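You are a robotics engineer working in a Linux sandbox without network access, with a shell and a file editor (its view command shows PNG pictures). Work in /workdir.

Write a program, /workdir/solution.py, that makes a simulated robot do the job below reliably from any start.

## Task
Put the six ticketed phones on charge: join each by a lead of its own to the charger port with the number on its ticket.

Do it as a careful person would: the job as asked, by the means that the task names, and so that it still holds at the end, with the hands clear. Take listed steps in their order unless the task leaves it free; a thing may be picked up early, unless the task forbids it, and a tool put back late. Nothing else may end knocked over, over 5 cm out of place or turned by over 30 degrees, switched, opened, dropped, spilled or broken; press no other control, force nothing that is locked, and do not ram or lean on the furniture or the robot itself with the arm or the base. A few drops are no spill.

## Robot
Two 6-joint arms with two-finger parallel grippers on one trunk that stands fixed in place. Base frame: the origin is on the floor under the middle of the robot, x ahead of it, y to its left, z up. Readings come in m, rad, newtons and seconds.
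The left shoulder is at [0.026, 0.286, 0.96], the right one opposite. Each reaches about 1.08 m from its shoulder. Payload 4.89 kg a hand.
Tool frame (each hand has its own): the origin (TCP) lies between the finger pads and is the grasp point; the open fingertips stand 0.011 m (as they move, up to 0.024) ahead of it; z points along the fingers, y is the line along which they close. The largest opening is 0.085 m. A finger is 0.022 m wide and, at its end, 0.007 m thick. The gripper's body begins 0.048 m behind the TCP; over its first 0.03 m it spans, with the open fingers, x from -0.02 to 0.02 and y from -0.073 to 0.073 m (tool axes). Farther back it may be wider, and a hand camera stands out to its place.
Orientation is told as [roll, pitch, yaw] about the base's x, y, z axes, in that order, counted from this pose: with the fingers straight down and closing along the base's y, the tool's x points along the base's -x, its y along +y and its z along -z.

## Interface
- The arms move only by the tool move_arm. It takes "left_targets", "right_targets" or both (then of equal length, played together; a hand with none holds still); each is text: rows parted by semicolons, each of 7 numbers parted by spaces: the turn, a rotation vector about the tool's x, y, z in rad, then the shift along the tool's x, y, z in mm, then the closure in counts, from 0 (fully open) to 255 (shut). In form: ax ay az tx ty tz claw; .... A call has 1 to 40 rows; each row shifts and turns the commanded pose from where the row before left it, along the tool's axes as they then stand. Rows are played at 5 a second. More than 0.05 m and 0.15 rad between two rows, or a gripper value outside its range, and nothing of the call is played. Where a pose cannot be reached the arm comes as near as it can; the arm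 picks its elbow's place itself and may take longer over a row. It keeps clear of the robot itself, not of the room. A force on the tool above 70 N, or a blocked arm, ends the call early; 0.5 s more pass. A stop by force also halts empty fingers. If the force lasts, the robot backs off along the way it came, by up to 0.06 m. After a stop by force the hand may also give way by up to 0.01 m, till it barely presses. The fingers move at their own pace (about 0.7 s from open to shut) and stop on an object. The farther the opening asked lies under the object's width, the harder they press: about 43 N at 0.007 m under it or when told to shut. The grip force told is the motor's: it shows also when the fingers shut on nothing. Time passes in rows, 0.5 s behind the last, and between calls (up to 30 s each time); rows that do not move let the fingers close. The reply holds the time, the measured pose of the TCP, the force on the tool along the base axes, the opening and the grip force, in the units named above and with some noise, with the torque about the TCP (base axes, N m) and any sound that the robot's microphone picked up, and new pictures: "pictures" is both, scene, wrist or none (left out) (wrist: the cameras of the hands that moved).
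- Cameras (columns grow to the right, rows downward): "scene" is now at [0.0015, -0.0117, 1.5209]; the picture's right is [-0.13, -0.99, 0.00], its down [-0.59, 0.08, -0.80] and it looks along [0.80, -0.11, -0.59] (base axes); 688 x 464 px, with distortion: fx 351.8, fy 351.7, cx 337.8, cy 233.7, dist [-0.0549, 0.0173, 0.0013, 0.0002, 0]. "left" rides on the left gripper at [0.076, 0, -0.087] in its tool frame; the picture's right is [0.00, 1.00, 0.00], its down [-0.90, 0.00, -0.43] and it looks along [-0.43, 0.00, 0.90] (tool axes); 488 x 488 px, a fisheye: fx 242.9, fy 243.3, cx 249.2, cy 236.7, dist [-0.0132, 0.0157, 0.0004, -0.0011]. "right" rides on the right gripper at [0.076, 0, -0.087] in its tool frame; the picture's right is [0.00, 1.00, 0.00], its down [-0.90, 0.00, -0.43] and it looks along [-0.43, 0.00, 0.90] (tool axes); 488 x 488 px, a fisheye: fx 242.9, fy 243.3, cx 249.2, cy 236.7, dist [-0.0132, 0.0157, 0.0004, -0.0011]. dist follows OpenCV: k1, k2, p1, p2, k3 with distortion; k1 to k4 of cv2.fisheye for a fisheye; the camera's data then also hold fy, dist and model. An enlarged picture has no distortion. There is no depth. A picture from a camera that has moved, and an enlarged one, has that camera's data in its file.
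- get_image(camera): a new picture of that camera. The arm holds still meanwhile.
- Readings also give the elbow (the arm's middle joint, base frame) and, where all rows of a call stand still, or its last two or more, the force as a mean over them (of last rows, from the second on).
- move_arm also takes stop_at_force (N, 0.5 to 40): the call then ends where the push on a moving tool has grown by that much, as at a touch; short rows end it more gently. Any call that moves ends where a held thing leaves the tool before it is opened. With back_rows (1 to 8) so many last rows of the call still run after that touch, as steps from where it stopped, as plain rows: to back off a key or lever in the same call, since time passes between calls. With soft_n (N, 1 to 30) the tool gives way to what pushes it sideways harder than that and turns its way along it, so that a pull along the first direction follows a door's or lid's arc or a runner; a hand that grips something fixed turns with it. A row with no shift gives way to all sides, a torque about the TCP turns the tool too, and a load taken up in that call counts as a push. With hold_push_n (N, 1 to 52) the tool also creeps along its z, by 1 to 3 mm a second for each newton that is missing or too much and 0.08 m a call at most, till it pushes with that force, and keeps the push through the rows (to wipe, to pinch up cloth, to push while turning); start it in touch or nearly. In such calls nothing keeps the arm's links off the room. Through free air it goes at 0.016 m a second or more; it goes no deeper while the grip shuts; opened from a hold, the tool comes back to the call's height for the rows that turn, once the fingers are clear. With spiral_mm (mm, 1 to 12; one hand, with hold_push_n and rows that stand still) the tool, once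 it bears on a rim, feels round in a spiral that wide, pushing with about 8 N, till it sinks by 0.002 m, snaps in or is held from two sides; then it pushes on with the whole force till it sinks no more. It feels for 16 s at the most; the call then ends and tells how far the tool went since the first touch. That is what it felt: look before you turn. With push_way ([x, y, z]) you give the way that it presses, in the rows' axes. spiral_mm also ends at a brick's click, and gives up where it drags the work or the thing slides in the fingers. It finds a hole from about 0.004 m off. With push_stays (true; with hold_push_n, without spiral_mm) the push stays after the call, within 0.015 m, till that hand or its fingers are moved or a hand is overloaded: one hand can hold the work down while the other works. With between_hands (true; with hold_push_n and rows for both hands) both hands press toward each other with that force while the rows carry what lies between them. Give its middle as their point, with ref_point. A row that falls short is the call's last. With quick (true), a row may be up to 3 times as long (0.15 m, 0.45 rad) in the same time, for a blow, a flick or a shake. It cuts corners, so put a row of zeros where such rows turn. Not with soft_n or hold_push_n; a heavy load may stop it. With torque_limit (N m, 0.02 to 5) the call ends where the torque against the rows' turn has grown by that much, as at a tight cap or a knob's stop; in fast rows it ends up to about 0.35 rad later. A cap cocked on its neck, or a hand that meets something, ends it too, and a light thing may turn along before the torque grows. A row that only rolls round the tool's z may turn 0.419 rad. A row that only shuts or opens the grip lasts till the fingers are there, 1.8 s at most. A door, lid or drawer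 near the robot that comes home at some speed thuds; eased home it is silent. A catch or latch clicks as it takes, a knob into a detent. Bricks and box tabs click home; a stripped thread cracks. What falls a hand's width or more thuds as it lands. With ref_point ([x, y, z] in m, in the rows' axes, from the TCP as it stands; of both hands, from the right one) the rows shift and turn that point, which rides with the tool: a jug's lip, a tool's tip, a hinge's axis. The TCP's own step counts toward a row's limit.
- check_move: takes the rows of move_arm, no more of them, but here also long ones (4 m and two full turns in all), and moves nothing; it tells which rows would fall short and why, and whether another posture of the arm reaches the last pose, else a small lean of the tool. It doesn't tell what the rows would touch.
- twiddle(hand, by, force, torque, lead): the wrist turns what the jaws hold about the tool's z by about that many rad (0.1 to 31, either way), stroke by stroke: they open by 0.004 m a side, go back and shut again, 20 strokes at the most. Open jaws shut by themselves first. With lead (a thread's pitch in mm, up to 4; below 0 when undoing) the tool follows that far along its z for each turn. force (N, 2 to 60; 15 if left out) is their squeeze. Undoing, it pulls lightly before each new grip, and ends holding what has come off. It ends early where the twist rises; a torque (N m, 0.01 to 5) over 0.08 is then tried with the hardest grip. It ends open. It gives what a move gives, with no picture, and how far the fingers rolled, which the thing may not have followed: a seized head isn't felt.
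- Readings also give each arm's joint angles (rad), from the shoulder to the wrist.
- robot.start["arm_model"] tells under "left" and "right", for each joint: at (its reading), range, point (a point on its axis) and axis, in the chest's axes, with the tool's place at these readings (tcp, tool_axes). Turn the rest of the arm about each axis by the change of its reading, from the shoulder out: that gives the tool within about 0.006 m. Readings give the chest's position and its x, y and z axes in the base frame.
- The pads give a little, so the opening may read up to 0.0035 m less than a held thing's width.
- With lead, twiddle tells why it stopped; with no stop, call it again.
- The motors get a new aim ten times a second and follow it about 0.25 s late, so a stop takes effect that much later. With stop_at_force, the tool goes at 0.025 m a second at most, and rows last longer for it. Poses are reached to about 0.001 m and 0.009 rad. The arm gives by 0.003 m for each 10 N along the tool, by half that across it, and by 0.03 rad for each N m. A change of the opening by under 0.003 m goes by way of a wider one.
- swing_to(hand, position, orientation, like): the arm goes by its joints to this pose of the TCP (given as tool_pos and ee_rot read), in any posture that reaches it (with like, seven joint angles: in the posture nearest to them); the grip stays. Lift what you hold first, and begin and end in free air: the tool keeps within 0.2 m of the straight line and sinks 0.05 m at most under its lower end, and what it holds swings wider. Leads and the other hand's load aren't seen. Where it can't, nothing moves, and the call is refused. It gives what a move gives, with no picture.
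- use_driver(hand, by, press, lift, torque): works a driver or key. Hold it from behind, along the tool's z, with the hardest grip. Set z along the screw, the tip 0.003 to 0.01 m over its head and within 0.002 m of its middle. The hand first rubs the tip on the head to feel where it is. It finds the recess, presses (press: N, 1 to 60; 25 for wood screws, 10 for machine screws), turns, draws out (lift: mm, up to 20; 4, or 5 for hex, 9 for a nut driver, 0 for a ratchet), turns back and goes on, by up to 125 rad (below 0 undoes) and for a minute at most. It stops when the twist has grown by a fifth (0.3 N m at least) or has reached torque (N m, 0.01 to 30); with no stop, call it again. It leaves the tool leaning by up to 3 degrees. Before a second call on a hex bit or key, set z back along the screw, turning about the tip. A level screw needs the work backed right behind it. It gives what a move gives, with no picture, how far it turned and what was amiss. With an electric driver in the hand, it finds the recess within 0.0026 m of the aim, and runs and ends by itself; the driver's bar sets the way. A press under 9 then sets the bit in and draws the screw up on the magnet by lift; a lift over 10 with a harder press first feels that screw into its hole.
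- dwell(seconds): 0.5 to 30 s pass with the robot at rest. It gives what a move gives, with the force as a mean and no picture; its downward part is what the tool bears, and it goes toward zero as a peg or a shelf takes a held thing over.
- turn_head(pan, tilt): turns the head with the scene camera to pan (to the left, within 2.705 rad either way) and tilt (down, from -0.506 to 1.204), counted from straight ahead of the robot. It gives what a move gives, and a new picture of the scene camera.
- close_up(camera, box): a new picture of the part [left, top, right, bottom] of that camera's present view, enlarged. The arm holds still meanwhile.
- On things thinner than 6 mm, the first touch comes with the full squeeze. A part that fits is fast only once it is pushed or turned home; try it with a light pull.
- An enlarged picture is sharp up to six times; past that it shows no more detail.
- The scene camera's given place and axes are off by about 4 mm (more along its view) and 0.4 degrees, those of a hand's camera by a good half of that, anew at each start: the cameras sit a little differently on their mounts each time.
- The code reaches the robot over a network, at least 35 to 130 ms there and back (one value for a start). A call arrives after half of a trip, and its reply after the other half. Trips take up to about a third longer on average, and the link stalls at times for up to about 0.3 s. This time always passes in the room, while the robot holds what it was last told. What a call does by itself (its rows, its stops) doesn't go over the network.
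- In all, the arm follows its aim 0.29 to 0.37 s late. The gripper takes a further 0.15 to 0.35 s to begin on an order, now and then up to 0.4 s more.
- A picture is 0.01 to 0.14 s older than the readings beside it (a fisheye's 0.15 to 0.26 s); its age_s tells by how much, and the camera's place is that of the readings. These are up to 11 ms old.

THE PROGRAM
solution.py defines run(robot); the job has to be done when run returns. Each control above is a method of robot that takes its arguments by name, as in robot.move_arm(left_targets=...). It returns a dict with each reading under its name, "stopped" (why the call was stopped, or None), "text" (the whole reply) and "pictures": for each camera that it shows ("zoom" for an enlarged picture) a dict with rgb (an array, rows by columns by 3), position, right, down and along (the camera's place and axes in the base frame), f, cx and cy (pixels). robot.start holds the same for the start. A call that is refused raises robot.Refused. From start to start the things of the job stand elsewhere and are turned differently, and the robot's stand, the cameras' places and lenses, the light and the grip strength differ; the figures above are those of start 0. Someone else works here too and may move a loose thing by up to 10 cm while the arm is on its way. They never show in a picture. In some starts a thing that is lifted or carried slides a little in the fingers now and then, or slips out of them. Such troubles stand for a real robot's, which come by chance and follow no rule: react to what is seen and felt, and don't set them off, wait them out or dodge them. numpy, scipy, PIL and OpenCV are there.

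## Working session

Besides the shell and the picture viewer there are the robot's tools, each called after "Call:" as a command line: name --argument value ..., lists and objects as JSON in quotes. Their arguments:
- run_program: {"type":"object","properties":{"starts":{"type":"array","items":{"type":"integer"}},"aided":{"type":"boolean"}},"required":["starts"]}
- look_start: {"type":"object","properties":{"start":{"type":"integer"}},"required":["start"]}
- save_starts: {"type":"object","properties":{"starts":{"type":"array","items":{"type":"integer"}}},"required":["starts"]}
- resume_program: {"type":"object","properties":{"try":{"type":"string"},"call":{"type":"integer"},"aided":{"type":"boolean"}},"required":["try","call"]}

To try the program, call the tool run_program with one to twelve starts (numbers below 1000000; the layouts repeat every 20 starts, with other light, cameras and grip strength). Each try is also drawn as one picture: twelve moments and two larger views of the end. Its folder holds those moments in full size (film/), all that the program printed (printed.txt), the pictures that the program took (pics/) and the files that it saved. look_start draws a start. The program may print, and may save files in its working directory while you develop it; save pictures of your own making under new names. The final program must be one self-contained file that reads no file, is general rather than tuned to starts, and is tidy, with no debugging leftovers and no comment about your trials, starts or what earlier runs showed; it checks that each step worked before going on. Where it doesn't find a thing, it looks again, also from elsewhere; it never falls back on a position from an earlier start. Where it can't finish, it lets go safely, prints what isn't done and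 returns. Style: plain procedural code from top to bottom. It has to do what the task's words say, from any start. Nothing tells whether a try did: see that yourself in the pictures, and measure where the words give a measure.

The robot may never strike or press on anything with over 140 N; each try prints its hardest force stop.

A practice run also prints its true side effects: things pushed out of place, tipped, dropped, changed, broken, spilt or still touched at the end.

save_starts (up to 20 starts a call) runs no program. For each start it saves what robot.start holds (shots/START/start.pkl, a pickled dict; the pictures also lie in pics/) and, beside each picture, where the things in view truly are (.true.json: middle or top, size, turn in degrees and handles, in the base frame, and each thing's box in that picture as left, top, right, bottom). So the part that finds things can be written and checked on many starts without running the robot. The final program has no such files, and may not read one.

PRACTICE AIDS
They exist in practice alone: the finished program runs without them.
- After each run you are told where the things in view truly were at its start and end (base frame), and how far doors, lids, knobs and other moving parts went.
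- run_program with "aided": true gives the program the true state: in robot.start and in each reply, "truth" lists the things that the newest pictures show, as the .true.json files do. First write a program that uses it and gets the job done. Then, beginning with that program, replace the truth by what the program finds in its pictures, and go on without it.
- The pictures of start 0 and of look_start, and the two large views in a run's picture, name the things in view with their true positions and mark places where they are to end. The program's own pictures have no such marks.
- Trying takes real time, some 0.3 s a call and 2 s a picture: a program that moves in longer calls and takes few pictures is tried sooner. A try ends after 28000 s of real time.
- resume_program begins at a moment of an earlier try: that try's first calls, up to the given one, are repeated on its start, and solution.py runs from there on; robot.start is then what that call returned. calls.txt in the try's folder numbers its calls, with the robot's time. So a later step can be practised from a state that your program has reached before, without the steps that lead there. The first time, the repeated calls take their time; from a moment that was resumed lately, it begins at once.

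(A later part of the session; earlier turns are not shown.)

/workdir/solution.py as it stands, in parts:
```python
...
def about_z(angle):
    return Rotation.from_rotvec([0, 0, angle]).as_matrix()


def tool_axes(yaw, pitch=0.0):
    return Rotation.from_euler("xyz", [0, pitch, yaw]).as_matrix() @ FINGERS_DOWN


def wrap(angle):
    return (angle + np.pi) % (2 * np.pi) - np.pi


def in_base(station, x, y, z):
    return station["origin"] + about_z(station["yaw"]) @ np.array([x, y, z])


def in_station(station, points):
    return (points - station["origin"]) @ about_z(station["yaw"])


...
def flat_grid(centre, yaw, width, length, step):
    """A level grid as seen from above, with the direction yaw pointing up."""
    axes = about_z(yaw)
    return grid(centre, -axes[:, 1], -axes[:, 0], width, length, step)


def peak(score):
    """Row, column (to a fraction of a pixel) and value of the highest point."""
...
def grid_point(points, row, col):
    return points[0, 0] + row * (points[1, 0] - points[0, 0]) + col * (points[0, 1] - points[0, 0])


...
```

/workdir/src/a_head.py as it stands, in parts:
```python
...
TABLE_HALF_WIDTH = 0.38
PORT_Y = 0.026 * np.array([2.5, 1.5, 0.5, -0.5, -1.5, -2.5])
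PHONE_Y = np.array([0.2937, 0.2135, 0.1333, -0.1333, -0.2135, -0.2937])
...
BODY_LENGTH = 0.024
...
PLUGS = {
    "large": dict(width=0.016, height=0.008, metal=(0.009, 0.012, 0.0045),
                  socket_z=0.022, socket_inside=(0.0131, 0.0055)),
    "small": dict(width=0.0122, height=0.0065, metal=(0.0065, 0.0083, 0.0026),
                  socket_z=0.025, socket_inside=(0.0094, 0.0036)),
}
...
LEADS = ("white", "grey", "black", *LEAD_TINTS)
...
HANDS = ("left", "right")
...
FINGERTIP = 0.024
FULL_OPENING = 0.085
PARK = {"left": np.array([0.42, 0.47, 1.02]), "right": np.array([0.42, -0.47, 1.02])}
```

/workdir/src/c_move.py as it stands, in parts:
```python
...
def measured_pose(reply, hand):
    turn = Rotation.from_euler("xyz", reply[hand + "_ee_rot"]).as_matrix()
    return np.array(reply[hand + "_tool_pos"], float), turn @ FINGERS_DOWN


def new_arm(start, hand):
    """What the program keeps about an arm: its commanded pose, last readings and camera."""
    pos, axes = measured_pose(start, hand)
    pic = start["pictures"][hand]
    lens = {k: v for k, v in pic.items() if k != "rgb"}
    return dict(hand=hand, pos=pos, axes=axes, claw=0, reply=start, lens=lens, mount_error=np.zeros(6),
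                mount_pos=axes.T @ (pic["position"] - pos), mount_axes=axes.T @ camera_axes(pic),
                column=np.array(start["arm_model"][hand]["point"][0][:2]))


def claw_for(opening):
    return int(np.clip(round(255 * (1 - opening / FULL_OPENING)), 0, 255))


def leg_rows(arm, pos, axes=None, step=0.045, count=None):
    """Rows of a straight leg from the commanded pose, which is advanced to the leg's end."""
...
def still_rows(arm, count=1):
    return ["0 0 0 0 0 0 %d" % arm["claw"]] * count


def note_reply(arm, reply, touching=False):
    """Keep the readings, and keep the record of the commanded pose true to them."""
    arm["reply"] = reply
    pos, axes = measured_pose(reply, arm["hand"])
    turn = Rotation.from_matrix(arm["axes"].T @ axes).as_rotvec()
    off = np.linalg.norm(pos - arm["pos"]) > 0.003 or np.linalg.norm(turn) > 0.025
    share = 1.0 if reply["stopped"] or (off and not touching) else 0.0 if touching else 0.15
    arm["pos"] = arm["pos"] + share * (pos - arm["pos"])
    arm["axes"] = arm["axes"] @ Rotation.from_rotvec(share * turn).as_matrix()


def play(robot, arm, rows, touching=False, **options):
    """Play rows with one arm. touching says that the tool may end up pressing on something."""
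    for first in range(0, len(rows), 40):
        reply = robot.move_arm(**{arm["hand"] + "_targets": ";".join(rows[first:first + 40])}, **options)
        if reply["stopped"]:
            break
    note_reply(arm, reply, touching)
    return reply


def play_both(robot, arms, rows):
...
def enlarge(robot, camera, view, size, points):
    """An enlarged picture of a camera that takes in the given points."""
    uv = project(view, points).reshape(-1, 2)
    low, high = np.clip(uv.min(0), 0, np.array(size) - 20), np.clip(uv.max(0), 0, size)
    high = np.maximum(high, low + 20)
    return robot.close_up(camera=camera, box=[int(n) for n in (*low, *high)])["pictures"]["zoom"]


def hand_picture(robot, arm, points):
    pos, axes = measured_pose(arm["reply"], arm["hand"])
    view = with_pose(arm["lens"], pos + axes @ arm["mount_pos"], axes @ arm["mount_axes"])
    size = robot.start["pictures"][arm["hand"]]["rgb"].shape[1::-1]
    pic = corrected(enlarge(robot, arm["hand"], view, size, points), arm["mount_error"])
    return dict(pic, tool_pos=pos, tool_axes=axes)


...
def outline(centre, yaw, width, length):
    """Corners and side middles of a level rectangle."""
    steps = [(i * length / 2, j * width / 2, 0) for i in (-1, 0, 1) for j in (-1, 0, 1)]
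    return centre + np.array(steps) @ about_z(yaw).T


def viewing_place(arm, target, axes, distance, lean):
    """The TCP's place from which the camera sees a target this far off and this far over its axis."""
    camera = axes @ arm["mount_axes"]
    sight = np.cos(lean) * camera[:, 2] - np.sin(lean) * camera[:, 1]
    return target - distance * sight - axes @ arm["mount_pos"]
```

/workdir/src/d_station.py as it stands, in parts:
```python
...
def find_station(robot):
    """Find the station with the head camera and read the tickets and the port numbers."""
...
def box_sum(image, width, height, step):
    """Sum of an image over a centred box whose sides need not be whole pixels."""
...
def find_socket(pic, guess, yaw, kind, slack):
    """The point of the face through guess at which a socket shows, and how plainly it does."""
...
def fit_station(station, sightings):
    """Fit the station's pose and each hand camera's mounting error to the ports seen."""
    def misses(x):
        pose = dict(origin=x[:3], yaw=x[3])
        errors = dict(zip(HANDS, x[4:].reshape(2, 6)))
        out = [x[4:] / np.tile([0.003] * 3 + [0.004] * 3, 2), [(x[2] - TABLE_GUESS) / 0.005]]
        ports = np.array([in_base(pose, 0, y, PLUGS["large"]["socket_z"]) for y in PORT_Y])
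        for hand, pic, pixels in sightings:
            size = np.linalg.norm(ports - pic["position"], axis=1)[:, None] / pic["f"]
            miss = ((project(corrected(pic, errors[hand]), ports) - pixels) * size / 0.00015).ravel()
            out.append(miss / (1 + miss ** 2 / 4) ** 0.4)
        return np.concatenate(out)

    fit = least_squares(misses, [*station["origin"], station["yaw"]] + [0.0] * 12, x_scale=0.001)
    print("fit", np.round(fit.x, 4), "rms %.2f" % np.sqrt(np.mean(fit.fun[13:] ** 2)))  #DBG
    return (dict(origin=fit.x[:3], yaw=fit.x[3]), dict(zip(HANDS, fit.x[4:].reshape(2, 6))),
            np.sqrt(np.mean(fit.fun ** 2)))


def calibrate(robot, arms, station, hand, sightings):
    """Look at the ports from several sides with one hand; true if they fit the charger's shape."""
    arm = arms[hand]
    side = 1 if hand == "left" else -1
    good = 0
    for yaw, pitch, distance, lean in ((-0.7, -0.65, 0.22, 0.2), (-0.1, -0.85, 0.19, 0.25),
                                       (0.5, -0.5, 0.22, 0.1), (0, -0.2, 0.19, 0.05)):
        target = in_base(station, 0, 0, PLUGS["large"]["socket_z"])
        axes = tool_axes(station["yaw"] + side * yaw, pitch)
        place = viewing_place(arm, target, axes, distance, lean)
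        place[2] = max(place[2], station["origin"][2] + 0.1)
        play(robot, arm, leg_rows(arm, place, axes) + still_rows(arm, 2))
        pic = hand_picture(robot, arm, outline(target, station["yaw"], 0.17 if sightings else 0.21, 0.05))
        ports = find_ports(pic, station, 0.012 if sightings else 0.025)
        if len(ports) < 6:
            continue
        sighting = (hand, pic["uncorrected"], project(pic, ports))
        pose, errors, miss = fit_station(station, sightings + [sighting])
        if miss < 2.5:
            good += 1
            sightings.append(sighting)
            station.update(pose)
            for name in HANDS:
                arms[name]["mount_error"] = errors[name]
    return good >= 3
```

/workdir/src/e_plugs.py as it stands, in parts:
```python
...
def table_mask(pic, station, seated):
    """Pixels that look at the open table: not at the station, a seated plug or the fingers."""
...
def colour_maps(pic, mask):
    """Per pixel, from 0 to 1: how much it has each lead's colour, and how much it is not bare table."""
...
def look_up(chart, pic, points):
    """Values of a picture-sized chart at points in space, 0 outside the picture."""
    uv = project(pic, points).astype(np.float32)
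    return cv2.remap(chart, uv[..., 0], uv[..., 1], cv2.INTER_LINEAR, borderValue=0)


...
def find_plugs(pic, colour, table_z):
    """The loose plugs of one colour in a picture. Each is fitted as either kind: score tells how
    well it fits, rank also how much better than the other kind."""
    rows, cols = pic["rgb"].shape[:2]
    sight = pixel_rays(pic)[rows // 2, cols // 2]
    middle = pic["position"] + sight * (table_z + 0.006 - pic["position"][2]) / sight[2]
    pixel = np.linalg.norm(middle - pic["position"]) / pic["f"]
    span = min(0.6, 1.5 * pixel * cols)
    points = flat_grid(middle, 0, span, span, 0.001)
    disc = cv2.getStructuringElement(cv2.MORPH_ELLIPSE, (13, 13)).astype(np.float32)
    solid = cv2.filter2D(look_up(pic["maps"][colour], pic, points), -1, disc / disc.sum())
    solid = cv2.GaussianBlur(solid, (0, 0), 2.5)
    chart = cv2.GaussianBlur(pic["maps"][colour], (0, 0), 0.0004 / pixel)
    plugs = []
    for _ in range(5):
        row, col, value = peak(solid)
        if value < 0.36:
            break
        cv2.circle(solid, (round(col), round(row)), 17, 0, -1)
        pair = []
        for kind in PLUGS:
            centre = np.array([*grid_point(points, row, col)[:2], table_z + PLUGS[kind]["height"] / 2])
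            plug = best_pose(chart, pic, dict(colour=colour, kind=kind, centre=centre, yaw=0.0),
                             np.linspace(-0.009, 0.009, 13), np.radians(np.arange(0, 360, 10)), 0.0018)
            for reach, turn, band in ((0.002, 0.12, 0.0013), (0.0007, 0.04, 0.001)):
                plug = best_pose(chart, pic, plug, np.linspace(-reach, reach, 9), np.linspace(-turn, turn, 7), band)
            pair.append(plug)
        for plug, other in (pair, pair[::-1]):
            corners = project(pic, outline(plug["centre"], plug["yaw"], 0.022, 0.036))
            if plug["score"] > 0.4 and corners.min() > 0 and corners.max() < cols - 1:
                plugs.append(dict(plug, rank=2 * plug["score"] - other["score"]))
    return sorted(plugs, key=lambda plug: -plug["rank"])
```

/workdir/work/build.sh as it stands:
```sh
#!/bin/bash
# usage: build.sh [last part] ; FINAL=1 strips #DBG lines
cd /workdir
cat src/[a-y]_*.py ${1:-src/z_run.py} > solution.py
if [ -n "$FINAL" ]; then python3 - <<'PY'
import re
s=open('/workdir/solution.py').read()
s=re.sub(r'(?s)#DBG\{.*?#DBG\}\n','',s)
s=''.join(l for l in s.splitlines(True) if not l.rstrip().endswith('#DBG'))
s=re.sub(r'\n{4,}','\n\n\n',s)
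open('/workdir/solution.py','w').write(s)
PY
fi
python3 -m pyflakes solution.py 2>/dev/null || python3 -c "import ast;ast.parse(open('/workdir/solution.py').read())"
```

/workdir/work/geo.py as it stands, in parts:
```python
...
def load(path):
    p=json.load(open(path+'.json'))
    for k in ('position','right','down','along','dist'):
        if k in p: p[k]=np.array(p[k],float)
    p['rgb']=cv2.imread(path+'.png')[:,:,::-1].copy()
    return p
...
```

View /workdir/work/m.png

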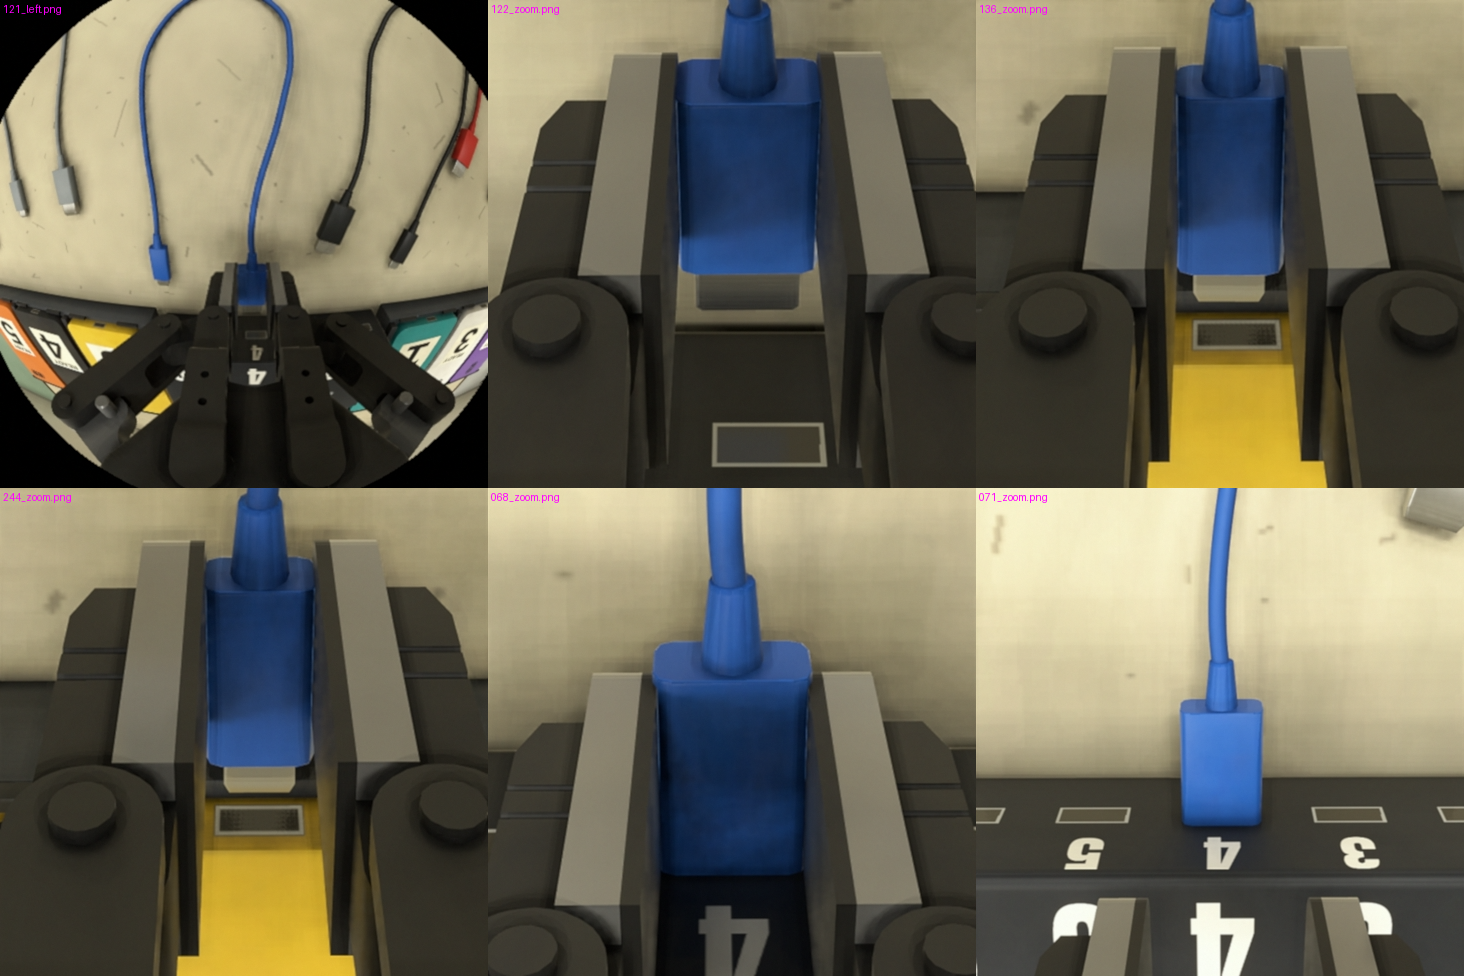

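```bash
cd /workdir && python3 - <<'E'
import pickle,numpy as np
s=pickle.load(open('shots/0/start.pkl','rb'))
print(s['arm_model']['left']['range'], s['arm_model']['left']['at'])
print([k for k in s])
E
df -h /workdir | tail -1; tail -12 runs/004_start3/calls.txt | cut -c1-200; grep -n heard runs/004_start3/printed.txt | head -3 | cut -c1-300
```

```text
[[-2.96706, 2.96706], [-1.65806, 1.95477], [0.0, 0.0], [0.03491, 2.86234], [-1.15192, 4.76475], [-2.96706, 2.96706], [-3.05433, 3.05433]] [0.24522, 0.08709, 0.0, 1.63171, 1.71897, 1.57062, 0.24539]
['stopped', 'text', 'time', 'left_tool_pos', 'left_ee_rot', 'left_force', 'left_moment', 'left_opening', 'left_grip_force', 'left_joint angles', 'left_elbow', 'right_tool_pos', 'right_ee_rot', 'right_force', 'right_moment', 'right_opening', 'right_grip_force', 'right_joint angles', 'right_elbow', 'chest position', 'chest axes', 'head pan, tilt', 'pictures', 'arm_model']
/dev/vda        252G  1.6G   80G   2% /
49 62.1 s move_arm
50 63.1 s move_arm
51 64.2 s move_arm
52 65.2 s move_arm
53 66.2 s move_arm
54 67.3 s move_arm
55 68.3 s move_arm
56 68.3 s get_image
57 68.4 s close_up
58 70.5 s move_arm
59 71.9 s move_arm
60 72.0 s close_up
62:[0.6515 0.0527 0.784 ] t=61.1 p=[0.6505, 0.0522, 0.7837] rot=[0.002, 0.011, -0.002] F=[-7.7, -0.2, 1.4] M=[0.02, 0.13, -0.04] op=0.0162 gf=24.1 stop=None ['heard: snap']
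```

```bash
cd /workdir && python3 - <<'E'
import re
s=open('src/c_move.py').read()
s=s.replace('''reply=start, lens=lens, mount_error=np.zeros(6),
''','''reply=start, readings=1, lens=lens, mount_error=np.zeros(6),
''')
old=s[s.index('def note_reply'):s.index('def play(')]
new='''def note_reply(arm, reply, touching=False):
    """Keep the readings. The record of the commanded pose is a running mean of what they show."""
    arm["reply"] = reply
    pos, axes = measured_pose(reply, arm["hand"])
    turn = Rotation.from_matrix(arm["axes"].T @ axes).as_rotvec()
    if touching or reply["stopped"]:
        arm["readings"] = 0
    elif np.linalg.norm(pos - arm["pos"]) > 0.003 or np.linalg.norm(turn) > 0.025:
        arm["readings"] = 1
    else:
        arm["readings"] += 1
    share = 1 / np.clip(arm["readings"], 1, 6)
    note("  mv", arm["hand"][0], reply["time"], 1000 * (pos - arm["pos"]), 1000 * turn, reply[arm["hand"] + "_force"], 1000 * reply[arm["hand"] + "_opening"], reply["stopped"] or "", [l for l in reply["text"].split("\\n") if "heard" in l] or "")  #DBG
    arm["pos"] = arm["pos"] + share * (pos - arm["pos"])
    arm["axes"] = arm["axes"] @ Rotation.from_rotvec(share * turn).as_matrix()


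'''
s=s.replace(old,new)
s=s.replace('''    return robot.close_up(camera=camera''','''    COUNT[0] += 1  #DBG
    return robot.close_up(camera=camera''')
s=s.replace('''    return dict(pic, tool_pos=pos, tool_axes=axes)''','''    pic["index"] = COUNT[0] - 1  #DBG
    PICS[pic["index"]] = dict({k: v for k, v in pic.items() if k not in ("rgb", "uncorrected")}, tool_pos=pos, tool_axes=axes)  #DBG
    return dict(pic, tool_pos=pos, tool_axes=axes)''')
open('src/c_move.py','w').write(s)

s=open('src/a_head.py').read()
s=s.replace('''FULL_OPENING = 0.085
''','''FINGER_WIDTH = 0.022
FINGER_THICKNESS = 0.007
FULL_OPENING = 0.085
SHUT = 255
TRAVEL_HEIGHT = 0.08
PUSH_FORCE = 15
''')
s+='''#DBG{
COUNT, PICS, EVENTS, LINES = [0], {}, [], []
def note(*a):
    LINES.append(" ".join(np.array2string(x, precision=2, suppress_small=True, max_line_width=300) if isinstance(x, np.ndarray) else "%.2f" % x if isinstance(x, float) else str(x) for x in a))
def event(*a):
    EVENTS.append(a)
def dump(job):
    import pickle
    open("log.txt", "w").write("\\n".join(LINES) + "\\n")
    pickle.dump(dict(pics=PICS, events=EVENTS, job={k: v for k, v in job.items() if k not in ("robot", "arms")}), open("log.pkl", "wb"))
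#DBG}
'''
open('src/a_head.py','w').write(s)

s=open('src/d_station.py').read()
s=re.sub(r'print\((.*)\)  #DBG',r'note(\1)  #DBG',s)
s=s.replace('np.round(fit.x, 4)','1000 * fit.x')
s=s.replace('leg_rows(arm, place, axes) + still_rows(arm, 2)','leg_rows(arm, place, axes) + still_rows(arm, 3)')
s+='''

def find_phone_sockets(robot, arm, station, phone_y):
    """The sockets of one rack's phones: where they show, else where the rack's shape puts them."""
    yaw, height = station["yaw"], PLUGS["small"]["socket_z"]
    target, axes = in_base(station, 0, phone_y[1], height), tool_axes(yaw, -0.5)
    play(robot, arm, leg_rows(arm, viewing_place(arm, target, axes, 0.22, 0.15), axes) + still_rows(arm, 3))
    pic = hand_picture(robot, arm, outline(target, yaw, 0.2, 0.03))
    sockets = []
    for y in phone_y:
        socket = in_base(station, 0, y, height)
        point, value = find_socket(pic, socket, yaw, "small", 0.004)
        if value > 0.25:
            sight = point - pic["position"]
            socket = pic["position"] + sight * (socket[2] - pic["position"][2]) / sight[2]
        note("socket", 1000 * (in_station(station, socket) - [0, y, height]), value)  #DBG
        sockets.append(socket)
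    return sockets
'''
open('src/d_station.py','w').write(s)

s=open('src/e_plugs.py').read()
old='''    plugs = []
    for _ in range(5):'''
assert old in s
s=s.replace('''    return sorted(plugs, key=lambda plug: -plug["rank"])''','''    kept = []
    for plug in sorted(plugs, key=lambda plug: -plug["rank"]):
        if all(np.linalg.norm(plug["centre"] - other["centre"]) > 0.012 for other in kept):
            kept.append(plug)
    return kept''')
s=s.replace('''    """The loose plugs of one colour in a picture. Each is fitted as either kind: score tells how
    well it fits, rank also how much better than the other kind."""''','''    """The loose plugs of one colour in a picture, the surest first. Each is fitted as either kind:
    score tells how well it fits, rank also how much better than the other kind."""''')
open('src/e_plugs.py','w').write(s)
E
cat > src/f_search.py <<'E'


# ================================================================ looking for a plug
def rise(job, arm):
    """Rows that lift the tool straight up to where it clears everything on the table."""
    height = job["station"]["origin"][2] + TRAVEL_HEIGHT
    return leg_rows(arm, np.array([*arm["pos"][:2], height]), step=0.03) if arm["pos"][2] < height - 0.005 else []


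def park(job):
    if job["hand"]:
        arm = job["arms"][job["hand"]]
        play(job["robot"], arm, rise(job, arm) + leg_rows(arm, PARK[arm["hand"]], tool_axes(0)))
    job["hand"] = None


def take_arm(job, *places):
    """The arm that reaches all these places most easily. The other one is parked first."""
    def reach(hand):
        far = max(np.linalg.norm(place[:2] - job["arms"][hand]["column"]) for place in places)
        return far - (0.05 if hand == job["hand"] and far < 0.86 else 0)

    hand = min(HANDS, key=reach)
    if hand != job["hand"]:
        park(job)
    job["hand"] = hand
    return job["arms"][hand]


def table_picture(job, arm, target, yaw, wide):
    """A picture of the table round a target from above, with its colour maps."""
    distance, lean, size = (0.26, 0.3, 0.24) if wide else (0.18, 0.18, 0.11)
    target, axes = np.array([*target[:2], job["station"]["origin"][2]]), tool_axes(yaw)
    rows = rise(job, arm) + leg_rows(arm, viewing_place(arm, target, axes, distance, lean), axes)
    play(job["robot"], arm, rows + still_rows(arm, 2))
    pic = hand_picture(job["robot"], arm, outline(target, yaw, size, size))
    pic["mask"] = table_mask(pic, job["station"], [(end["kind"], end["socket"]) for end in job["ends"] if end["seated"]])
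    pic["maps"] = colour_maps(pic, pic["mask"])
    return pic


def search_places(station):
    return [in_base(station, x, y, 0) for x in (-0.11, -0.22) for y in (0.28, 0.09, -0.09, -0.28)]


def survey_leads(job):
    """The best sighting of each plug on the table, by colour and kind."""
    station, seen = job["station"], {}
    for number, place in enumerate(search_places(station)):
        if number >= 4 and {colour for colour, _ in seen} == set(LEADS):
            break
        pic = table_picture(job, take_arm(job, place), place, station["yaw"], True)
        event("survey", pic["index"])  #DBG
        for colour in LEADS:
            for plug in find_plugs(pic, colour, station["origin"][2]):
                if plug["rank"] > seen.get((colour, plug["kind"]), dict(rank=0.7))["rank"]:
                    seen[colour, plug["kind"]] = plug
    return seen


def hand_yaw(job, yaw):
    """The tool's yaw for a plug with this heading: the same, or the opposite if it points back."""
    turn = wrap(yaw - job["station"]["yaw"])
    return job["station"]["yaw"] + (turn if abs(turn) < 2.0 else wrap(turn + np.pi))


def sighting_in(job, pic, end, least):
    """The loose plug for this end of a lead, if the picture shows it."""
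    plugs = find_plugs(pic, end["colour"], job["station"]["origin"][2])
    note("look", pic["index"], end["colour"], end["kind"], [(p["kind"], round(p["score"], 2), round(p["rank"], 2)) for p in plugs])  #DBG
    event("look", pic["index"], end["colour"], end["kind"], plugs, [(e["kind"], e["socket"]) for e in job["ends"] if e["seated"]])  #DBG
    return next((plug for plug in plugs if plug["kind"] == end["kind"] and plug["rank"] > least), None)


def look_closely(job, end, guess):
    """Hover over a plug until it lies square under the camera. Gives arm, plug and picture, or None."""
    for _ in range(3):
        arm = take_arm(job, guess["centre"] + 0.03 * about_z(guess["yaw"])[:, 0], end["socket"])
        arm["claw"] = claw_for(PLUGS[end["kind"]]["width"] + 2 * FINGER_PLAY)
        pic = table_picture(job, arm, guess["centre"], hand_yaw(job, guess["yaw"]), False)
        plug = sighting_in(job, pic, end, 0.55)
        if plug is None:
            return None
        if np.linalg.norm(plug["centre"] - guess["centre"]) < 0.014 and abs(wrap(plug["yaw"] - guess["yaw"])) < 0.6:
            break
        guess = plug
    return arm, plug, pic


def locate(job, end):
    """Look for a plug where it was last seen, then round that place, then all over the table."""
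    found = look_closely(job, end, end["seen"]) if end["seen"] else None
    near = end["seen"]["centre"] if end["seen"] else end["socket"]
    places = sorted(search_places(job["station"]), key=lambda place: np.linalg.norm(place - near))
    for place in ([near] if end["seen"] else []) + places:
        if found:
            break
        pic = table_picture(job, take_arm(job, place, end["socket"]), place, job["station"]["yaw"], True)
        guess = sighting_in(job, pic, end, 0.5)
        found = look_closely(job, end, guess) if guess else None
    return found
E
cat > src/g_grip.py <<'E'


# ================================================================ gripping and moving a plug
def clutter_round(pic, plug, table_z):
    """Millimetre maps round a plug, rows along it: all that is in the way, and what is taller than a cable."""
    along, across = np.meshgrid(np.arange(-55, 36) * 0.001, np.arange(-30, 31) * 0.001, indexing="ij")
    axes = about_z(plug["yaw"])
    points = np.array([*plug["centre"][:2], table_z + 0.003]) + along[..., None] * axes[:, 0] + across[..., None] * axes[:, 1]
    taken = look_up(pic["maps"]["any"], pic, points) > 0.5
    shut_off = look_up(pic["mask"].astype(np.float32), pic, points) < 0.5
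    half_width = np.where(along > -BODY_LENGTH / 2 - 0.002, PLUGS[plug["kind"]]["width"] / 2 + 0.0018, 0.0045)
    taken &= np.abs(across) > half_width
    thick = cv2.morphologyEx(taken.astype(np.uint8), cv2.MORPH_OPEN, cv2.getStructuringElement(cv2.MORPH_ELLIPSE, (7, 7)))
    return along, across, taken | shut_off, (thick > 0) | shut_off


def choose_grip(job, pic, plug, tried):
    """Where along a plug, and how far over the table, the fingers meet the least clutter. A grip
    that is fit for plugging in is called true; the others serve to get the plug into the clear."""
    along, across, taken, tall = clutter_round(pic, plug, job["station"]["origin"][2])
    beside = np.abs(across) < PLUGS[plug["kind"]]["width"] / 2 + FINGER_PLAY + FINGER_THICKNESS + 0.0012
    grips = []
    for shift in np.arange(-0.036, 0.0141, 0.001):
        swept = beside & (np.abs(along - shift) < FINGER_WIDTH / 2 + 0.001)
        true = -0.0101 < shift < -0.0019
        cost = 500 * abs(shift + 0.005) + (0 if true else 12)
        grips.append(dict(shift=shift, lift=0.0011, true=true, cost=cost + (taken & swept).sum()))
        if true:
            grips.append(dict(shift=shift, lift=0.0042, true=False,
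                              cost=cost + 15 + (tall & swept).sum() + 0.05 * (taken & swept).sum()))
    for grip in grips:
        grip["cost"] += 25 * sum(old["lift"] == grip["lift"] and abs(old["shift"] - grip["shift"]) < 0.008 for old in tried)
    grip = min(grips, key=lambda grip: grip["cost"])
    grip["true"] &= abs(wrap(hand_yaw(job, plug["yaw"]) - plug["yaw"])) < 1
    near = taken & beside & (along > -0.02) & (along < 0.025)
    away = np.array([grip["shift"] - along[near].mean(), -across[near].mean(), 0]) if near.any() else np.zeros(3)
    grip["away"] = about_z(plug["yaw"]) @ away / (np.linalg.norm(away) + 0.001)
    return grip


def clear_spot(job, arm, end, plug):
    """A pose near a plug at which it can be laid down with room for the fingers on both sides."""
    station, step = job["station"], 0.002
    pic = table_picture(job, arm, plug["centre"], station["yaw"], True)
    event("spot", pic["index"], plug)  #DBG
    points = flat_grid(plug["centre"], station["yaw"], 0.24, 0.24, step)
    taken = look_up(pic["maps"]["any"] - 0.6 * pic["maps"][end["colour"]], pic, points)
    taken[np.linalg.norm(points - plug["centre"], axis=-1) < 0.014] = 0
    taken += 3 * (1 - look_up(pic["mask"].astype(np.float32), pic, points))
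    places = in_station(station, points)
    move = places - in_station(station, plug["centre"])
    to_socket = np.linalg.norm(points - end["socket"], axis=-1)
    cost = (1e6 * (box_sum(taken, 0.044, 0.05, step) + 0.1 * box_sum(taken, 0.06, 0.066, step))
            + 300 * (np.linalg.norm(move, axis=-1) + np.maximum(-move[..., 0], 0) + 0.6 * to_socket)
            + 1000 * ((np.linalg.norm(move, axis=-1) < 0.015) | (np.abs(places[..., 1]) > TABLE_HALF_WIDTH - 0.04)))
    row, col, _ = peak(-cost)
    note("spot", 1000 * in_station(station, grid_point(points, row, col)), float(cost.min()))  #DBG
    return dict(plug, centre=grid_point(points, row, col), yaw=station["yaw"])


def opening_of(arm):
    return arm["reply"][arm["hand"] + "_opening"]


def holds(arm):
    return opening_of(arm) > 0.002 and arm["claw"] == SHUT


def let_go(job, arm, opening):
    arm["claw"] = claw_for(opening)
    play(job["robot"], arm, still_rows(arm))
    play(job["robot"], arm, rise(job, arm) or still_rows(arm))


def grasp(job, arm, plug, grip):
    """Close the fingers on a plug. Gives its middle in the tool's frame, or None with the hand free."""
    robot, shape = job["robot"], PLUGS[plug["kind"]]
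    place = plug["centre"] + grip["shift"] * about_z(plug["yaw"])[:, 0]
    place[2] = job["station"]["origin"][2] + FINGERTIP + grip["lift"]
    play(robot, arm, leg_rows(arm, place + [0, 0, 0.016], tool_axes(hand_yaw(job, plug["yaw"]))))
    if not arm["reply"]["stopped"]:
        play(robot, arm, leg_rows(arm, place, count=5), stop_at_force=4)
    short = measured_pose(arm["reply"], arm["hand"])[0] - place
    note("grasp", 1000 * short)  #DBG
    if np.linalg.norm(short[:2]) < 0.004 and short[2] + grip["lift"] < shape["height"] - 0.0012:
        arm["claw"] = SHUT
        play(robot, arm, still_rows(arm))
        pos, axes = measured_pose(arm["reply"], arm["hand"])
        note("opening", 1000 * opening_of(arm), arm["reply"][arm["hand"] + "_grip_force"])  #DBG
        grip["true"] &= -0.0028 < opening_of(arm) - shape["width"] < 0.0012
        if holds(arm):
            return axes.T @ (plug["centre"] - pos) * [1, 0, 1]
    let_go(job, arm, shape["width"] + 2 * FINGER_PLAY)
    return None


def carry(job, arm, place, axes):
    """Take the held plug over the cables to a place above the given one; true if it is still held."""
    height = job["station"]["origin"][2] + CARRY_HEIGHT
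    rows = leg_rows(arm, np.array([*arm["pos"][:2], height]), step=0.015)
    rows += leg_rows(arm, np.array([*place[:2], height]), axes, step=0.025)
    play(job["robot"], arm, rows)
    return holds(arm) and not arm["reply"]["stopped"]


def lay_down(job, arm, spot, hold):
    """Put the held plug on the table and let go. Gives the pose that it should have there."""
    yaw = hand_yaw(job, spot["yaw"])
    if hold["backward"]:
        yaw = job["station"]["yaw"] + np.copysign(1.7, wrap(np.arctan2(-arm["axes"][1, 0], -arm["axes"][0, 0]) - job["station"]["yaw"]))
    axes = tool_axes(yaw)
    place = spot["centre"] - axes @ hold["middle"]
    if carry(job, arm, place, axes):
        play(job["robot"], arm, leg_rows(arm, place + [0, 0, 0.014], step=0.02))
        play(job["robot"], arm, leg_rows(arm, place + [0, 0, 0.0005], count=5), stop_at_force=3)
    centre = arm["pos"] + arm["axes"] @ hold["middle"]
    let_go(job, arm, PLUGS[spot["kind"]]["width"] + 2 * FINGER_PLAY)
    return dict(spot, centre=np.array([*centre[:2], spot["centre"][2]]), yaw=yaw + np.pi * hold["backward"])
E
cat > src/h_insert.py <<'E'


# ================================================================ plugging in
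def gap_to_home(job, arm, end, hold):
    """From the held plug's middle to where it is when seated, along the station's axes."""
    pos, axes = measured_pose(arm["reply"], arm["hand"])
    return in_station(job["station"], end["socket"]) - [BODY_LENGTH / 2, 0, 0] - in_station(job["station"], pos + axes @ hold["middle"])


def push_in(job, arm, end, hold):
    """Carry the held plug to its socket and push it home; true once it has snapped in."""
    robot, station = job["robot"], job["station"]
    frame, axes = about_z(station["yaw"]), tool_axes(station["yaw"])
    home = end["socket"] - frame[:, 0] * BODY_LENGTH / 2 - axes @ hold["middle"]
    stand_off = PLUGS[end["kind"]]["metal"][0] + 0.005
    if not carry(job, arm, home - frame[:, 0] * (stand_off + 0.004), axes):
        return False
#DBG{
    pos, ax = measured_pose(arm["reply"], arm["hand"])
    event("inhand", hand_picture(robot, arm, outline(pos + ax @ hold["middle"], station["yaw"], 0.04, 0.05))["index"], end["colour"], end["kind"], hold)
#DBG}
    for side, up in ((0, 0.0004), (0, 0.0022), (0, -0.0014), (0.0015, 0.0004), (-0.0015, 0.0004), (0, 0.004)):
        aim = np.array([-stand_off, side, up])
        play(robot, arm, leg_rows(arm, home + frame @ aim, axes, step=0.008), stop_at_force=8)
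        miss = (gap_to_home(job, arm, end, hold) + aim) * [0, 1, 1]
        if np.abs(miss).max() > 0.0009 and not arm["reply"]["stopped"]:
            play(robot, arm, leg_rows(arm, arm["pos"] + frame @ miss))
        if not holds(arm):
            return False
        note("before", 1000 * gap_to_home(job, arm, end, hold))  #DBG
        reply = play(robot, arm, still_rows(arm, 10), touching=True, hold_push_n=PUSH_FORCE, push_way=[-1, 0, 0])
        gap = gap_to_home(job, arm, end, hold)
        note("pushed", 1000 * gap, reply["text"].split("\n")[0][:200] if reply["stopped"] else "")  #DBG
        event("push", reply["text"])  #DBG
        if "snap" in reply["text"] and holds(arm):
            return True
        play(robot, arm, leg_rows(arm, arm["pos"] - frame[:, 0] * (stand_off - gap[0]), step=0.005))
    return False


def plug_in(job, end):
    """Seat one end of a lead, getting the plug into the clear and gripping it afresh as needed."""
    tried, failures = [], 0
    for _ in range(8):
        found = locate(job, end)
        if found is None:
            return
        arm, plug, pic = found
        grip = choose_grip(job, pic, plug, tried)
        note("GRIP", end["colour"], end["kind"], arm["hand"], 1000 * in_station(job["station"], plug["centre"]), float(plug["yaw"]), {k: round(float(grip[k]), 4) for k in ("shift", "lift", "true", "cost")})  #DBG
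        event("grip", pic["index"], plug, dict(grip))  #DBG
        end["seen"] = plug
        spot = plug if grip["true"] and not failures else clear_spot(job, arm, end, plug)
        middle = grasp(job, arm, plug, grip)
        if middle is None:
            tried.append(grip)
            continue
        hold = dict(middle=middle, backward=abs(wrap(hand_yaw(job, plug["yaw"]) - plug["yaw"])) > 1)
        if not grip["true"]:
            play(job["robot"], arm, leg_rows(arm, arm["pos"] + 0.03 * grip["away"] + [0, 0, 0.005], step=0.008))
        elif push_in(job, arm, end, hold):
            end["seated"] = True
            let_go(job, arm, PLUGS[end["kind"]]["width"] + 0.004)
#DBG{
            event("after", table_picture(job, arm, end["socket"] - [0.02, 0, 0], job["station"]["yaw"], False)["index"], end["colour"], end["kind"], end["socket"])
#DBG}
            return
        failures += 1
        end["seen"] = lay_down(job, arm, spot, hold)
E
cat > src/z_run.py <<'E'


# ================================================================ the job
def set_up(job):
    """Find the station, measure it with both hand cameras and find the phones' sockets."""
    robot, arms = job["robot"], job["arms"]
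    play_both(robot, arms, {hand: leg_rows(arms[hand], PARK[hand], tool_axes(0)) for hand in HANDS})
    station = job["station"] = find_station(robot)
    if station is None:
        return False
    sightings, station["sockets"] = [], []
    for hand, phone_y in zip(HANDS, (PHONE_Y[:3], PHONE_Y[3:])):
        park(job)
        job["hand"] = hand
        if not any(calibrate(robot, arms, station, hand, sightings) for _ in range(2)):
            return False
        station["sockets"] += find_phone_sockets(robot, arms[hand], station, phone_y)
    return True


def plan_ends(job, seen):
    """The twelve plugs with their sockets, in working order. The leads go to the phones in the order
    in which they lie, the inner ones first, so that few cables come to lie over loose plugs."""
    station = job["station"]
    across = {colour: np.mean([in_station(station, plug["centre"])[1] for (name, _), plug in seen.items()
                               if name == colour] or [0]) for colour in LEADS}
    colours = sorted(LEADS, key=lambda colour: -across[colour])
    ends = []
    for phone in np.argsort(np.abs(PHONE_Y), kind="stable"):
        colour, ticket = colours[phone], station["tickets"][phone]
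        port = in_base(station, 0, PORT_Y[station["port_numbers"].index(ticket)], PLUGS["large"]["socket_z"])
        for kind, socket in (("small", station["sockets"][phone]), ("large", port)):
            ends.append(dict(colour=colour, kind=kind, ticket=ticket, socket=socket, seen=seen.get((colour, kind)),
                             seated=False))
    return ends


def run(robot):
    job = dict(robot=robot, arms={hand: new_arm(robot.start, hand) for hand in HANDS}, hand=None, station=None, ends=[])
    try:  #DBG
        work(job)
    finally:  #DBG
        dump(job)  #DBG


def work(job):
    if not set_up(job):
        print("Not done: the charger and the phones were not found, so no phone is on charge.")
        return
    job["ends"] = plan_ends(job, survey_leads(job))
    for _ in range(2):
        for end in job["ends"]:
            if not end["seated"]:
                plug_in(job, end)
    park(job)
    for end in job["ends"]:
        if not end["seated"]:
            print("Not done: the %s lead's %s plug, for ticket %d." % (end["colour"], end["kind"], end["ticket"]))
E
sed -i 's/^SHUT = 255/FINGER_PLAY = 0.0035\nSHUT = 255/; s/^PUSH_FORCE = 15/CARRY_HEIGHT = 0.062\nPUSH_FORCE = 15/' src/a_head.py
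python3 - <<'E'
s=open('/workdir/src/f_search.py').read()
s=s.replace('''(0.28, 0.09, -0.09, -0.28)]''','''(-0.28, -0.09, 0.09, 0.28)]''')
open('/workdir/src/f_search.py','w').write(s)
E
work/build.sh && python3 -c "import solution" && wc -l solution.py
```

```text
986 solution.py
```

Call:
run_program --starts '[0,6]'

```text
start 0: the program ran to its end; ended at 686 s after 470 calls; force stops 0; side effects: none; picture: runs/007_start0/film.png
truly, at the start (base frame, m): white charging lead middle [0.663, 0.22, 0.742]; large white plug middle [0.756, 0.17, 0.744], turned -102.0 degrees; small white plug middle [0.767, 0.229, 0.743], turned -102.0 degrees; red charging lead middle [0.643, 0.106, 0.742]; large red plug middle [0.737, 0.058, 0.744], turned -100.0 degrees; small red plug middle [0.747, 0.118, 0.743], turned -100.0 degrees; black charging lead middle [0.658, -0.017, 0.742]; large black plug middle [0.75, -0.07, 0.744], turned -104.0 degrees; small black plug middle [0.763, -0.011, 0.743], turned -104.0 degrees; blue charging lead middle [0.654, -0.146, 0.742]; large blue plug middle [0.755, -0.118, 0.744], turned -91.0 degrees; small blue plug middle [0.753, -0.178, 0.743], turned -91.0 degrees; grey charging lead middle [0.637, -0.292, 0.743]; large grey plug middle [0.727, -0.236, 0.744], turned -73.0 degrees; small grey plug middle [0.74, -0.295, 0.743], turned -74.0 degrees; green charging lead middle [0.62, -0.374, 0.742]
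truly, at the end (base frame, m): white charging lead middle [0.724, 0.082, 0.755]; large white plug middle [0.803, -0.046, 0.762], turned -90.0 degrees; small white plug middle [0.803, 0.208, 0.764], turned -90.0 degrees; red charging lead middle [0.711, 0.031, 0.752]; large red plug middle [0.801, -0.071, 0.761], turned -93.0 degrees; small red plug middle [0.803, 0.128, 0.764], turned -90.0 degrees; black charging lead middle [0.704, 0.007, 0.749]; large black plug middle [0.801, -0.019, 0.761], turned -93.0 degrees; small black plug middle [0.803, 0.048, 0.765], turned -90.0 degrees; blue charging lead middle [0.697, -0.161, 0.746]; large blue plug middle [0.803, -0.15, 0.761], turned -90.0 degrees; small blue plug middle [0.783, -0.224, 0.744], turned -116.0 degrees; grey charging lead middle [0.713, -0.2, 0.75]; large grey plug middle [0.803, -0.098, 0.761], turned -90.0 degrees; small grey plug middle [0.803, -0.298, 0.764], turned -90.0 degrees; green charging lead middle [0.724, -0.251, 0.755]

start 6: the program ran to its end; ended at 529 s after 362 calls; force stops 0; side effects: none; picture: runs/007_start6/film.png
truly, at the start (base frame, m): white charging lead middle [0.591, 0.116, 0.742]; large white plug middle [0.691, 0.084, 0.744], turned -91.0 degrees; small white plug middle [0.691, 0.144, 0.743], turned -91.0 degrees; red charging lead middle [0.596, 0.013, 0.742]; large red plug middle [0.692, -0.032, 0.744], turned -98.0 degrees; small red plug middle [0.699, 0.028, 0.743], turned -98.0 degrees; black charging lead middle [0.669, 0.062, 0.745]; large black plug middle [0.765, 0.022, 0.744], turned -97.0 degrees; small black plug middle [0.771, 0.082, 0.743], turned -97.0 degrees; blue charging lead middle [0.606, -0.167, 0.742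]; large blue plug middle [0.694, -0.112, 0.744], turned -68.0 degrees; small blue plug middle [0.711, -0.167, 0.743], turned -77.0 degrees; grey charging lead middle [0.673, -0.253, 0.742]; large grey plug middle [0.77, -0.21, 0.744], turned -78.0 degrees; small grey plug middle [0.774, -0.269, 0.743], turned -83.0 degrees; green charging lead middle [0.646, -0.338, 0.742]
truly, at the end (base frame, m): white charging lead middle [0.725, 0.081, 0.755]; large white plug middle [0.803, -0.046, 0.763], turned -90.0 degrees; small white plug middle [0.803, 0.208, 0.764], turned -90.0 degrees; red charging lead middle [0.704, 0.002, 0.751]; large red plug middle [0.803, -0.02, 0.761], turned -90.0 degrees; small red plug middle [0.802, 0.046, 0.764], turned -80.0 degrees; black charging lead middle [0.72, 0.069, 0.753]; large black plug middle [0.802, 0.006, 0.749], turned 178.0 degrees; small black plug middle [0.803, 0.128, 0.764], turned -90.0 degrees; blue charging lead middle [0.703, -0.188, 0.752]; large blue plug middle [0.803, -0.15, 0.762], turned -90.0 degrees; small blue plug middle [0.803, -0.218, 0.765], turned -90.0 degrees; grey charging lead middle [0.688, -0.271, 0.748]; large grey plug middle [0.77, -0.21, 0.744], turned -78.0 degrees; small grey plug middle [0.803, -0.298, 0.765], turned -90.0 degrees; green charging lead middle [0.678, -0.359, 0.747]
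Not done: the black lead's large plug, for ticket 3.
Not done: the grey lead's large plug, for ticket 4.
Not done: the green lead's large plug, for ticket 5.
```

```bash
cd /workdir && grep -v "  mv" runs/007_start0/log.txt | head -120 | cut -c1-170
```

```text
row score 0.90 scale 0.994
digits [2 3 1 6 4 5] [0.94 0.93 0.95 0.94 0.97 0.93] [0.48 0.52 0.34 0.67 0.13 0.67]
digits [1 2 3 4 5 6] [0.33 0.75 0.73 0.62 0.58 0.63] [0.31 0.35 0.42 0.2  0.53 0.47]
ports 6 0.65
fit [816.34 -85.51 738.95   1.13   0.02   0.35  -0.3    0.78   0.49   0.94   0.    -0.     0.     0.     0.    -0.  ] rms 0.80
ports 6 1.21
fit [815.05 -84.73 739.05   2.28  -0.05  -0.18  -1.49   1.15   0.16  -0.99  -0.    -0.    -0.    -0.    -0.    -0.  ] rms 0.58
ports 6 1.05
fit [814.9  -84.6  738.96   1.39   0.72  -0.04  -1.35   2.9   -3.17  -1.54  -0.     0.    -0.     0.     0.     0.  ] rms 0.52
ports 6 0.85
fit [814.9  -84.58 739.2    0.54   0.51   0.31  -1.39   3.62  -2.34  -0.6    0.    -0.     0.    -0.    -0.    -0.  ] rms 0.49
socket [-0.26 -1.13  0.  ] 0.43
socket [-0.27 -0.69  0.  ] 0.54
socket [-0.28 -0.18  0.  ] 0.44
ports 6 0.71
fit [814.89 -84.58 739.19   1.24   0.48   0.29  -1.38   3.58  -2.16  -1.01  -1.56   0.42   3.32  -0.68  -2.61   1.26] rms 0.44
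ports 6 1.04
fit [814.85 -84.52 739.12   1.22   0.54   0.17  -1.38   3.37  -2.17  -1.14  -1.24   1.     3.38   2.02  -3.79   1.77] rms 0.43
ports 6 0.97
fit [814.78 -84.24 739.32   1.25   0.81   0.1   -1.49   2.42  -2.15  -1.42  -0.78   0.72   3.14  -0.77  -4.44   0.71] rms 0.55
ports 6 0.76
fit [814.77 -84.24 739.64   0.97   0.78   0.25  -1.61   1.95  -1.99  -1.26  -0.84   1.43   2.96   1.05  -4.29   1.3 ] rms 0.59
socket [-0.48  0.1   0.  ] 0.46
socket [-0.58  0.5   0.  ] 0.35
socket [-0.49  0.95  0.  ] 0.41
look 18 black small [('small', 0.94, 1.29), ('large', 0.4, 0.31)]
GRIP black small left [-50.09  73.58   3.25] -0.24 {'shift': -0.005, 'lift': 0.0011, 'true': 1.0, 'cost': 0.0}
grasp [-0.95 -3.89  0.26]
look 19 black small [('small', 0.95, 1.3)]
GRIP black small left [-50.16  73.42   3.25] -0.23 {'shift': -0.005, 'lift': 0.0042, 'true': 0.0, 'cost': 15.0}
spot [-39.06 101.15   3.25] 20.91
grasp [0.64 0.34 0.26]
opening 12.30 43.30
look 21 black small [('small', 0.95, 1.29)]
GRIP black small left [-38.87 102.14   3.25] 0.00 {'shift': -0.005, 'lift': 0.0042, 'true': 0.0, 'cost': 15.0}
spot [-37.86  69.34   3.25] 24.18
grasp [-1.2   0.33  2.66]
look 23 black small [('small', 0.95, 1.29)]
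GRIP black small left [-39.26 102.41   3.25] 0.00 {'shift': -0.013, 'lift': 0.0011, 'true': 0.0, 'cost': 16.0}
spot [-38.26  68.81   3.25] 24.41
grasp [-0.11  0.46  0.56]
opening 12.40 43.10
look 25 black small [('small', 0.93, 1.27)]
GRIP black small left [-37.59  68.06   3.25] -0.12 {'shift': -0.013, 'lift': 0.0011, 'true': 0.0, 'cost': 16.0}
spot [-38.54 102.78   3.25] 20.33
grasp [1.9  2.54 2.86]
opening 12.50 43.20
look 27 black small [('small', 0.95, 1.3)]
GRIP black small left [-39.55 102.75   3.25] 0.00 {'shift': -0.013, 'lift': 0.0011, 'true': 0.0, 'cost': 16.0}
spot [-38.54  69.72   3.25] 24.27
grasp [ 0.68  0.13 -0.64]
opening 12.40 42.20
look 29 black small [('small', 0.92, 1.27)]
GRIP black small left [-37.22  71.26   3.25] -0.12 {'shift': -0.013, 'lift': 0.0011, 'true': 0.0, 'cost': 16.0}
spot [-38.15 104.51   3.25] 21.37
grasp [ 0.33 -0.86 -0.74]
opening 12.30 43.00
look 31 black small [('small', 0.95, 1.3)]
GRIP black small left [-37.73 105.58   3.25] 0.00 {'shift': -0.013, 'lift': 0.0011, 'true': 0.0, 'cost': 16.0}
spot [-38.66  72.25   3.25] 23.90
grasp [-1.14 -0.11  0.66]
opening 12.90 42.90
look 33 black large [('large', 0.94, 1.2)]
GRIP black large right [-64.29  14.74   4.  ] -0.24 {'shift': -0.005, 'lift': 0.0011, 'true': 1.0, 'cost': 0.0}
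grasp [-1.21  0.67  2.06]
opening 15.90 43.30
before [13.92 -1.1  -0.35]
pushed [-0.75  0.2   0.22] 
look 36 blue small [('small', 0.98, 1.32)]
GRIP blue small right [-59.92 -92.56   3.25] -0.01 {'shift': -0.005, 'lift': 0.0011, 'true': 1.0, 'cost': 0.0}
grasp [ 0.36 -0.71  0.56]
opening 12.60 42.70
before [10.99  0.12 -0.85]
pushed [-1.94  0.13  0.81] 
look 39 blue large [('large', 0.98, 1.29)]
GRIP blue large right [-58.42 -33.3    4.  ] 0.12 {'shift': -0.005, 'lift': 0.0011, 'true': 1.0, 'cost': 0.0}
grasp [2.58 0.4  0.26]
opening 15.90 42.50
before [13.34  0.48  0.01]
pushed [-0.49  0.47  0.32] 
look 42 red small [('small', 0.98, 1.32)]
GRIP red small left [-66.49 202.66   3.25] -0.19 {'shift': -0.005, 'lift': 0.0011, 'true': 1.0, 'cost': 0.0}
grasp [ 1.83 -0.5   0.26]
opening 12.30 42.70
before [11.63  0.26 -0.52]
pushed [-1.5   0.63  0.43] 
look 45 red large [('large', 0.98, 1.28)]
GRIP red large right [-77.48 143.28   4.  ] -0.19 {'shift': -0.005, 'lift': 0.0011, 'true': 1.0, 'cost': 0.0}
grasp [-2.44  2.    0.66]
opening 16.00 43.20
before [13.44 -0.6  -0.21]
pushed [ 8.64 -1.15 -0.  ] 
before [14.48  0.72 -2.6 ]
pushed [ 1.02  0.6  -0.71] 
look 48 grey small [('small', 0.96, 1.28)]
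GRIP grey small right [ -73.37 -209.32    3.25] 0.28 {'shift': -0.005, 'lift': 0.0011, 'true': 1.0, 'cost': 0.0}
grasp [ 0.5  -0.88 -0.54]
opening 12.20 43.00
before [10.32 -0.48  1.17]
pushed [-1.94  0.43  0.72] 
look 51 grey large [('large', 0.94, 1.27)]
GRIP grey large right [ -87.45 -150.68    4.  ] 0.28 {'shift': -0.005, 'lift': 0.0042, 'true': 0.0, 'cost': 20.35}
spot [-67.31 -96.09   4.  ] 36.91
grasp [-1.36  1.   -0.04]
opening 16.00 42.90
look 53 grey large [('large', 0.94, 1.26)]
GRIP grey large right [-66.08 -93.73   4.  ] 0.47 {'shift': -0.002, 'lift': 0.0011, 'true': 1.0, 'cost': 8.5}
spot [-40.98 -21.89   4.  ] 31.20
grasp [ 0.4   1.54 -0.54]
opening 16.20 42.70
before [13.97 -0.01 -0.11]
pushed [3.92 0.44 0.41] 
before [16.18  0.63 -2.11]
pushed [ 2.22  0.54 -0.09] 
before [14.04 -0.42  2.19]
pushed [8.46 0.79 3.21] 
before [14.76 -1.56 -0.61]
pushed [2.47 0.39 0.  ] 
before [14.93  1.74 -0.81]
pushed [-0.27  1.19  0.1 ] 
```

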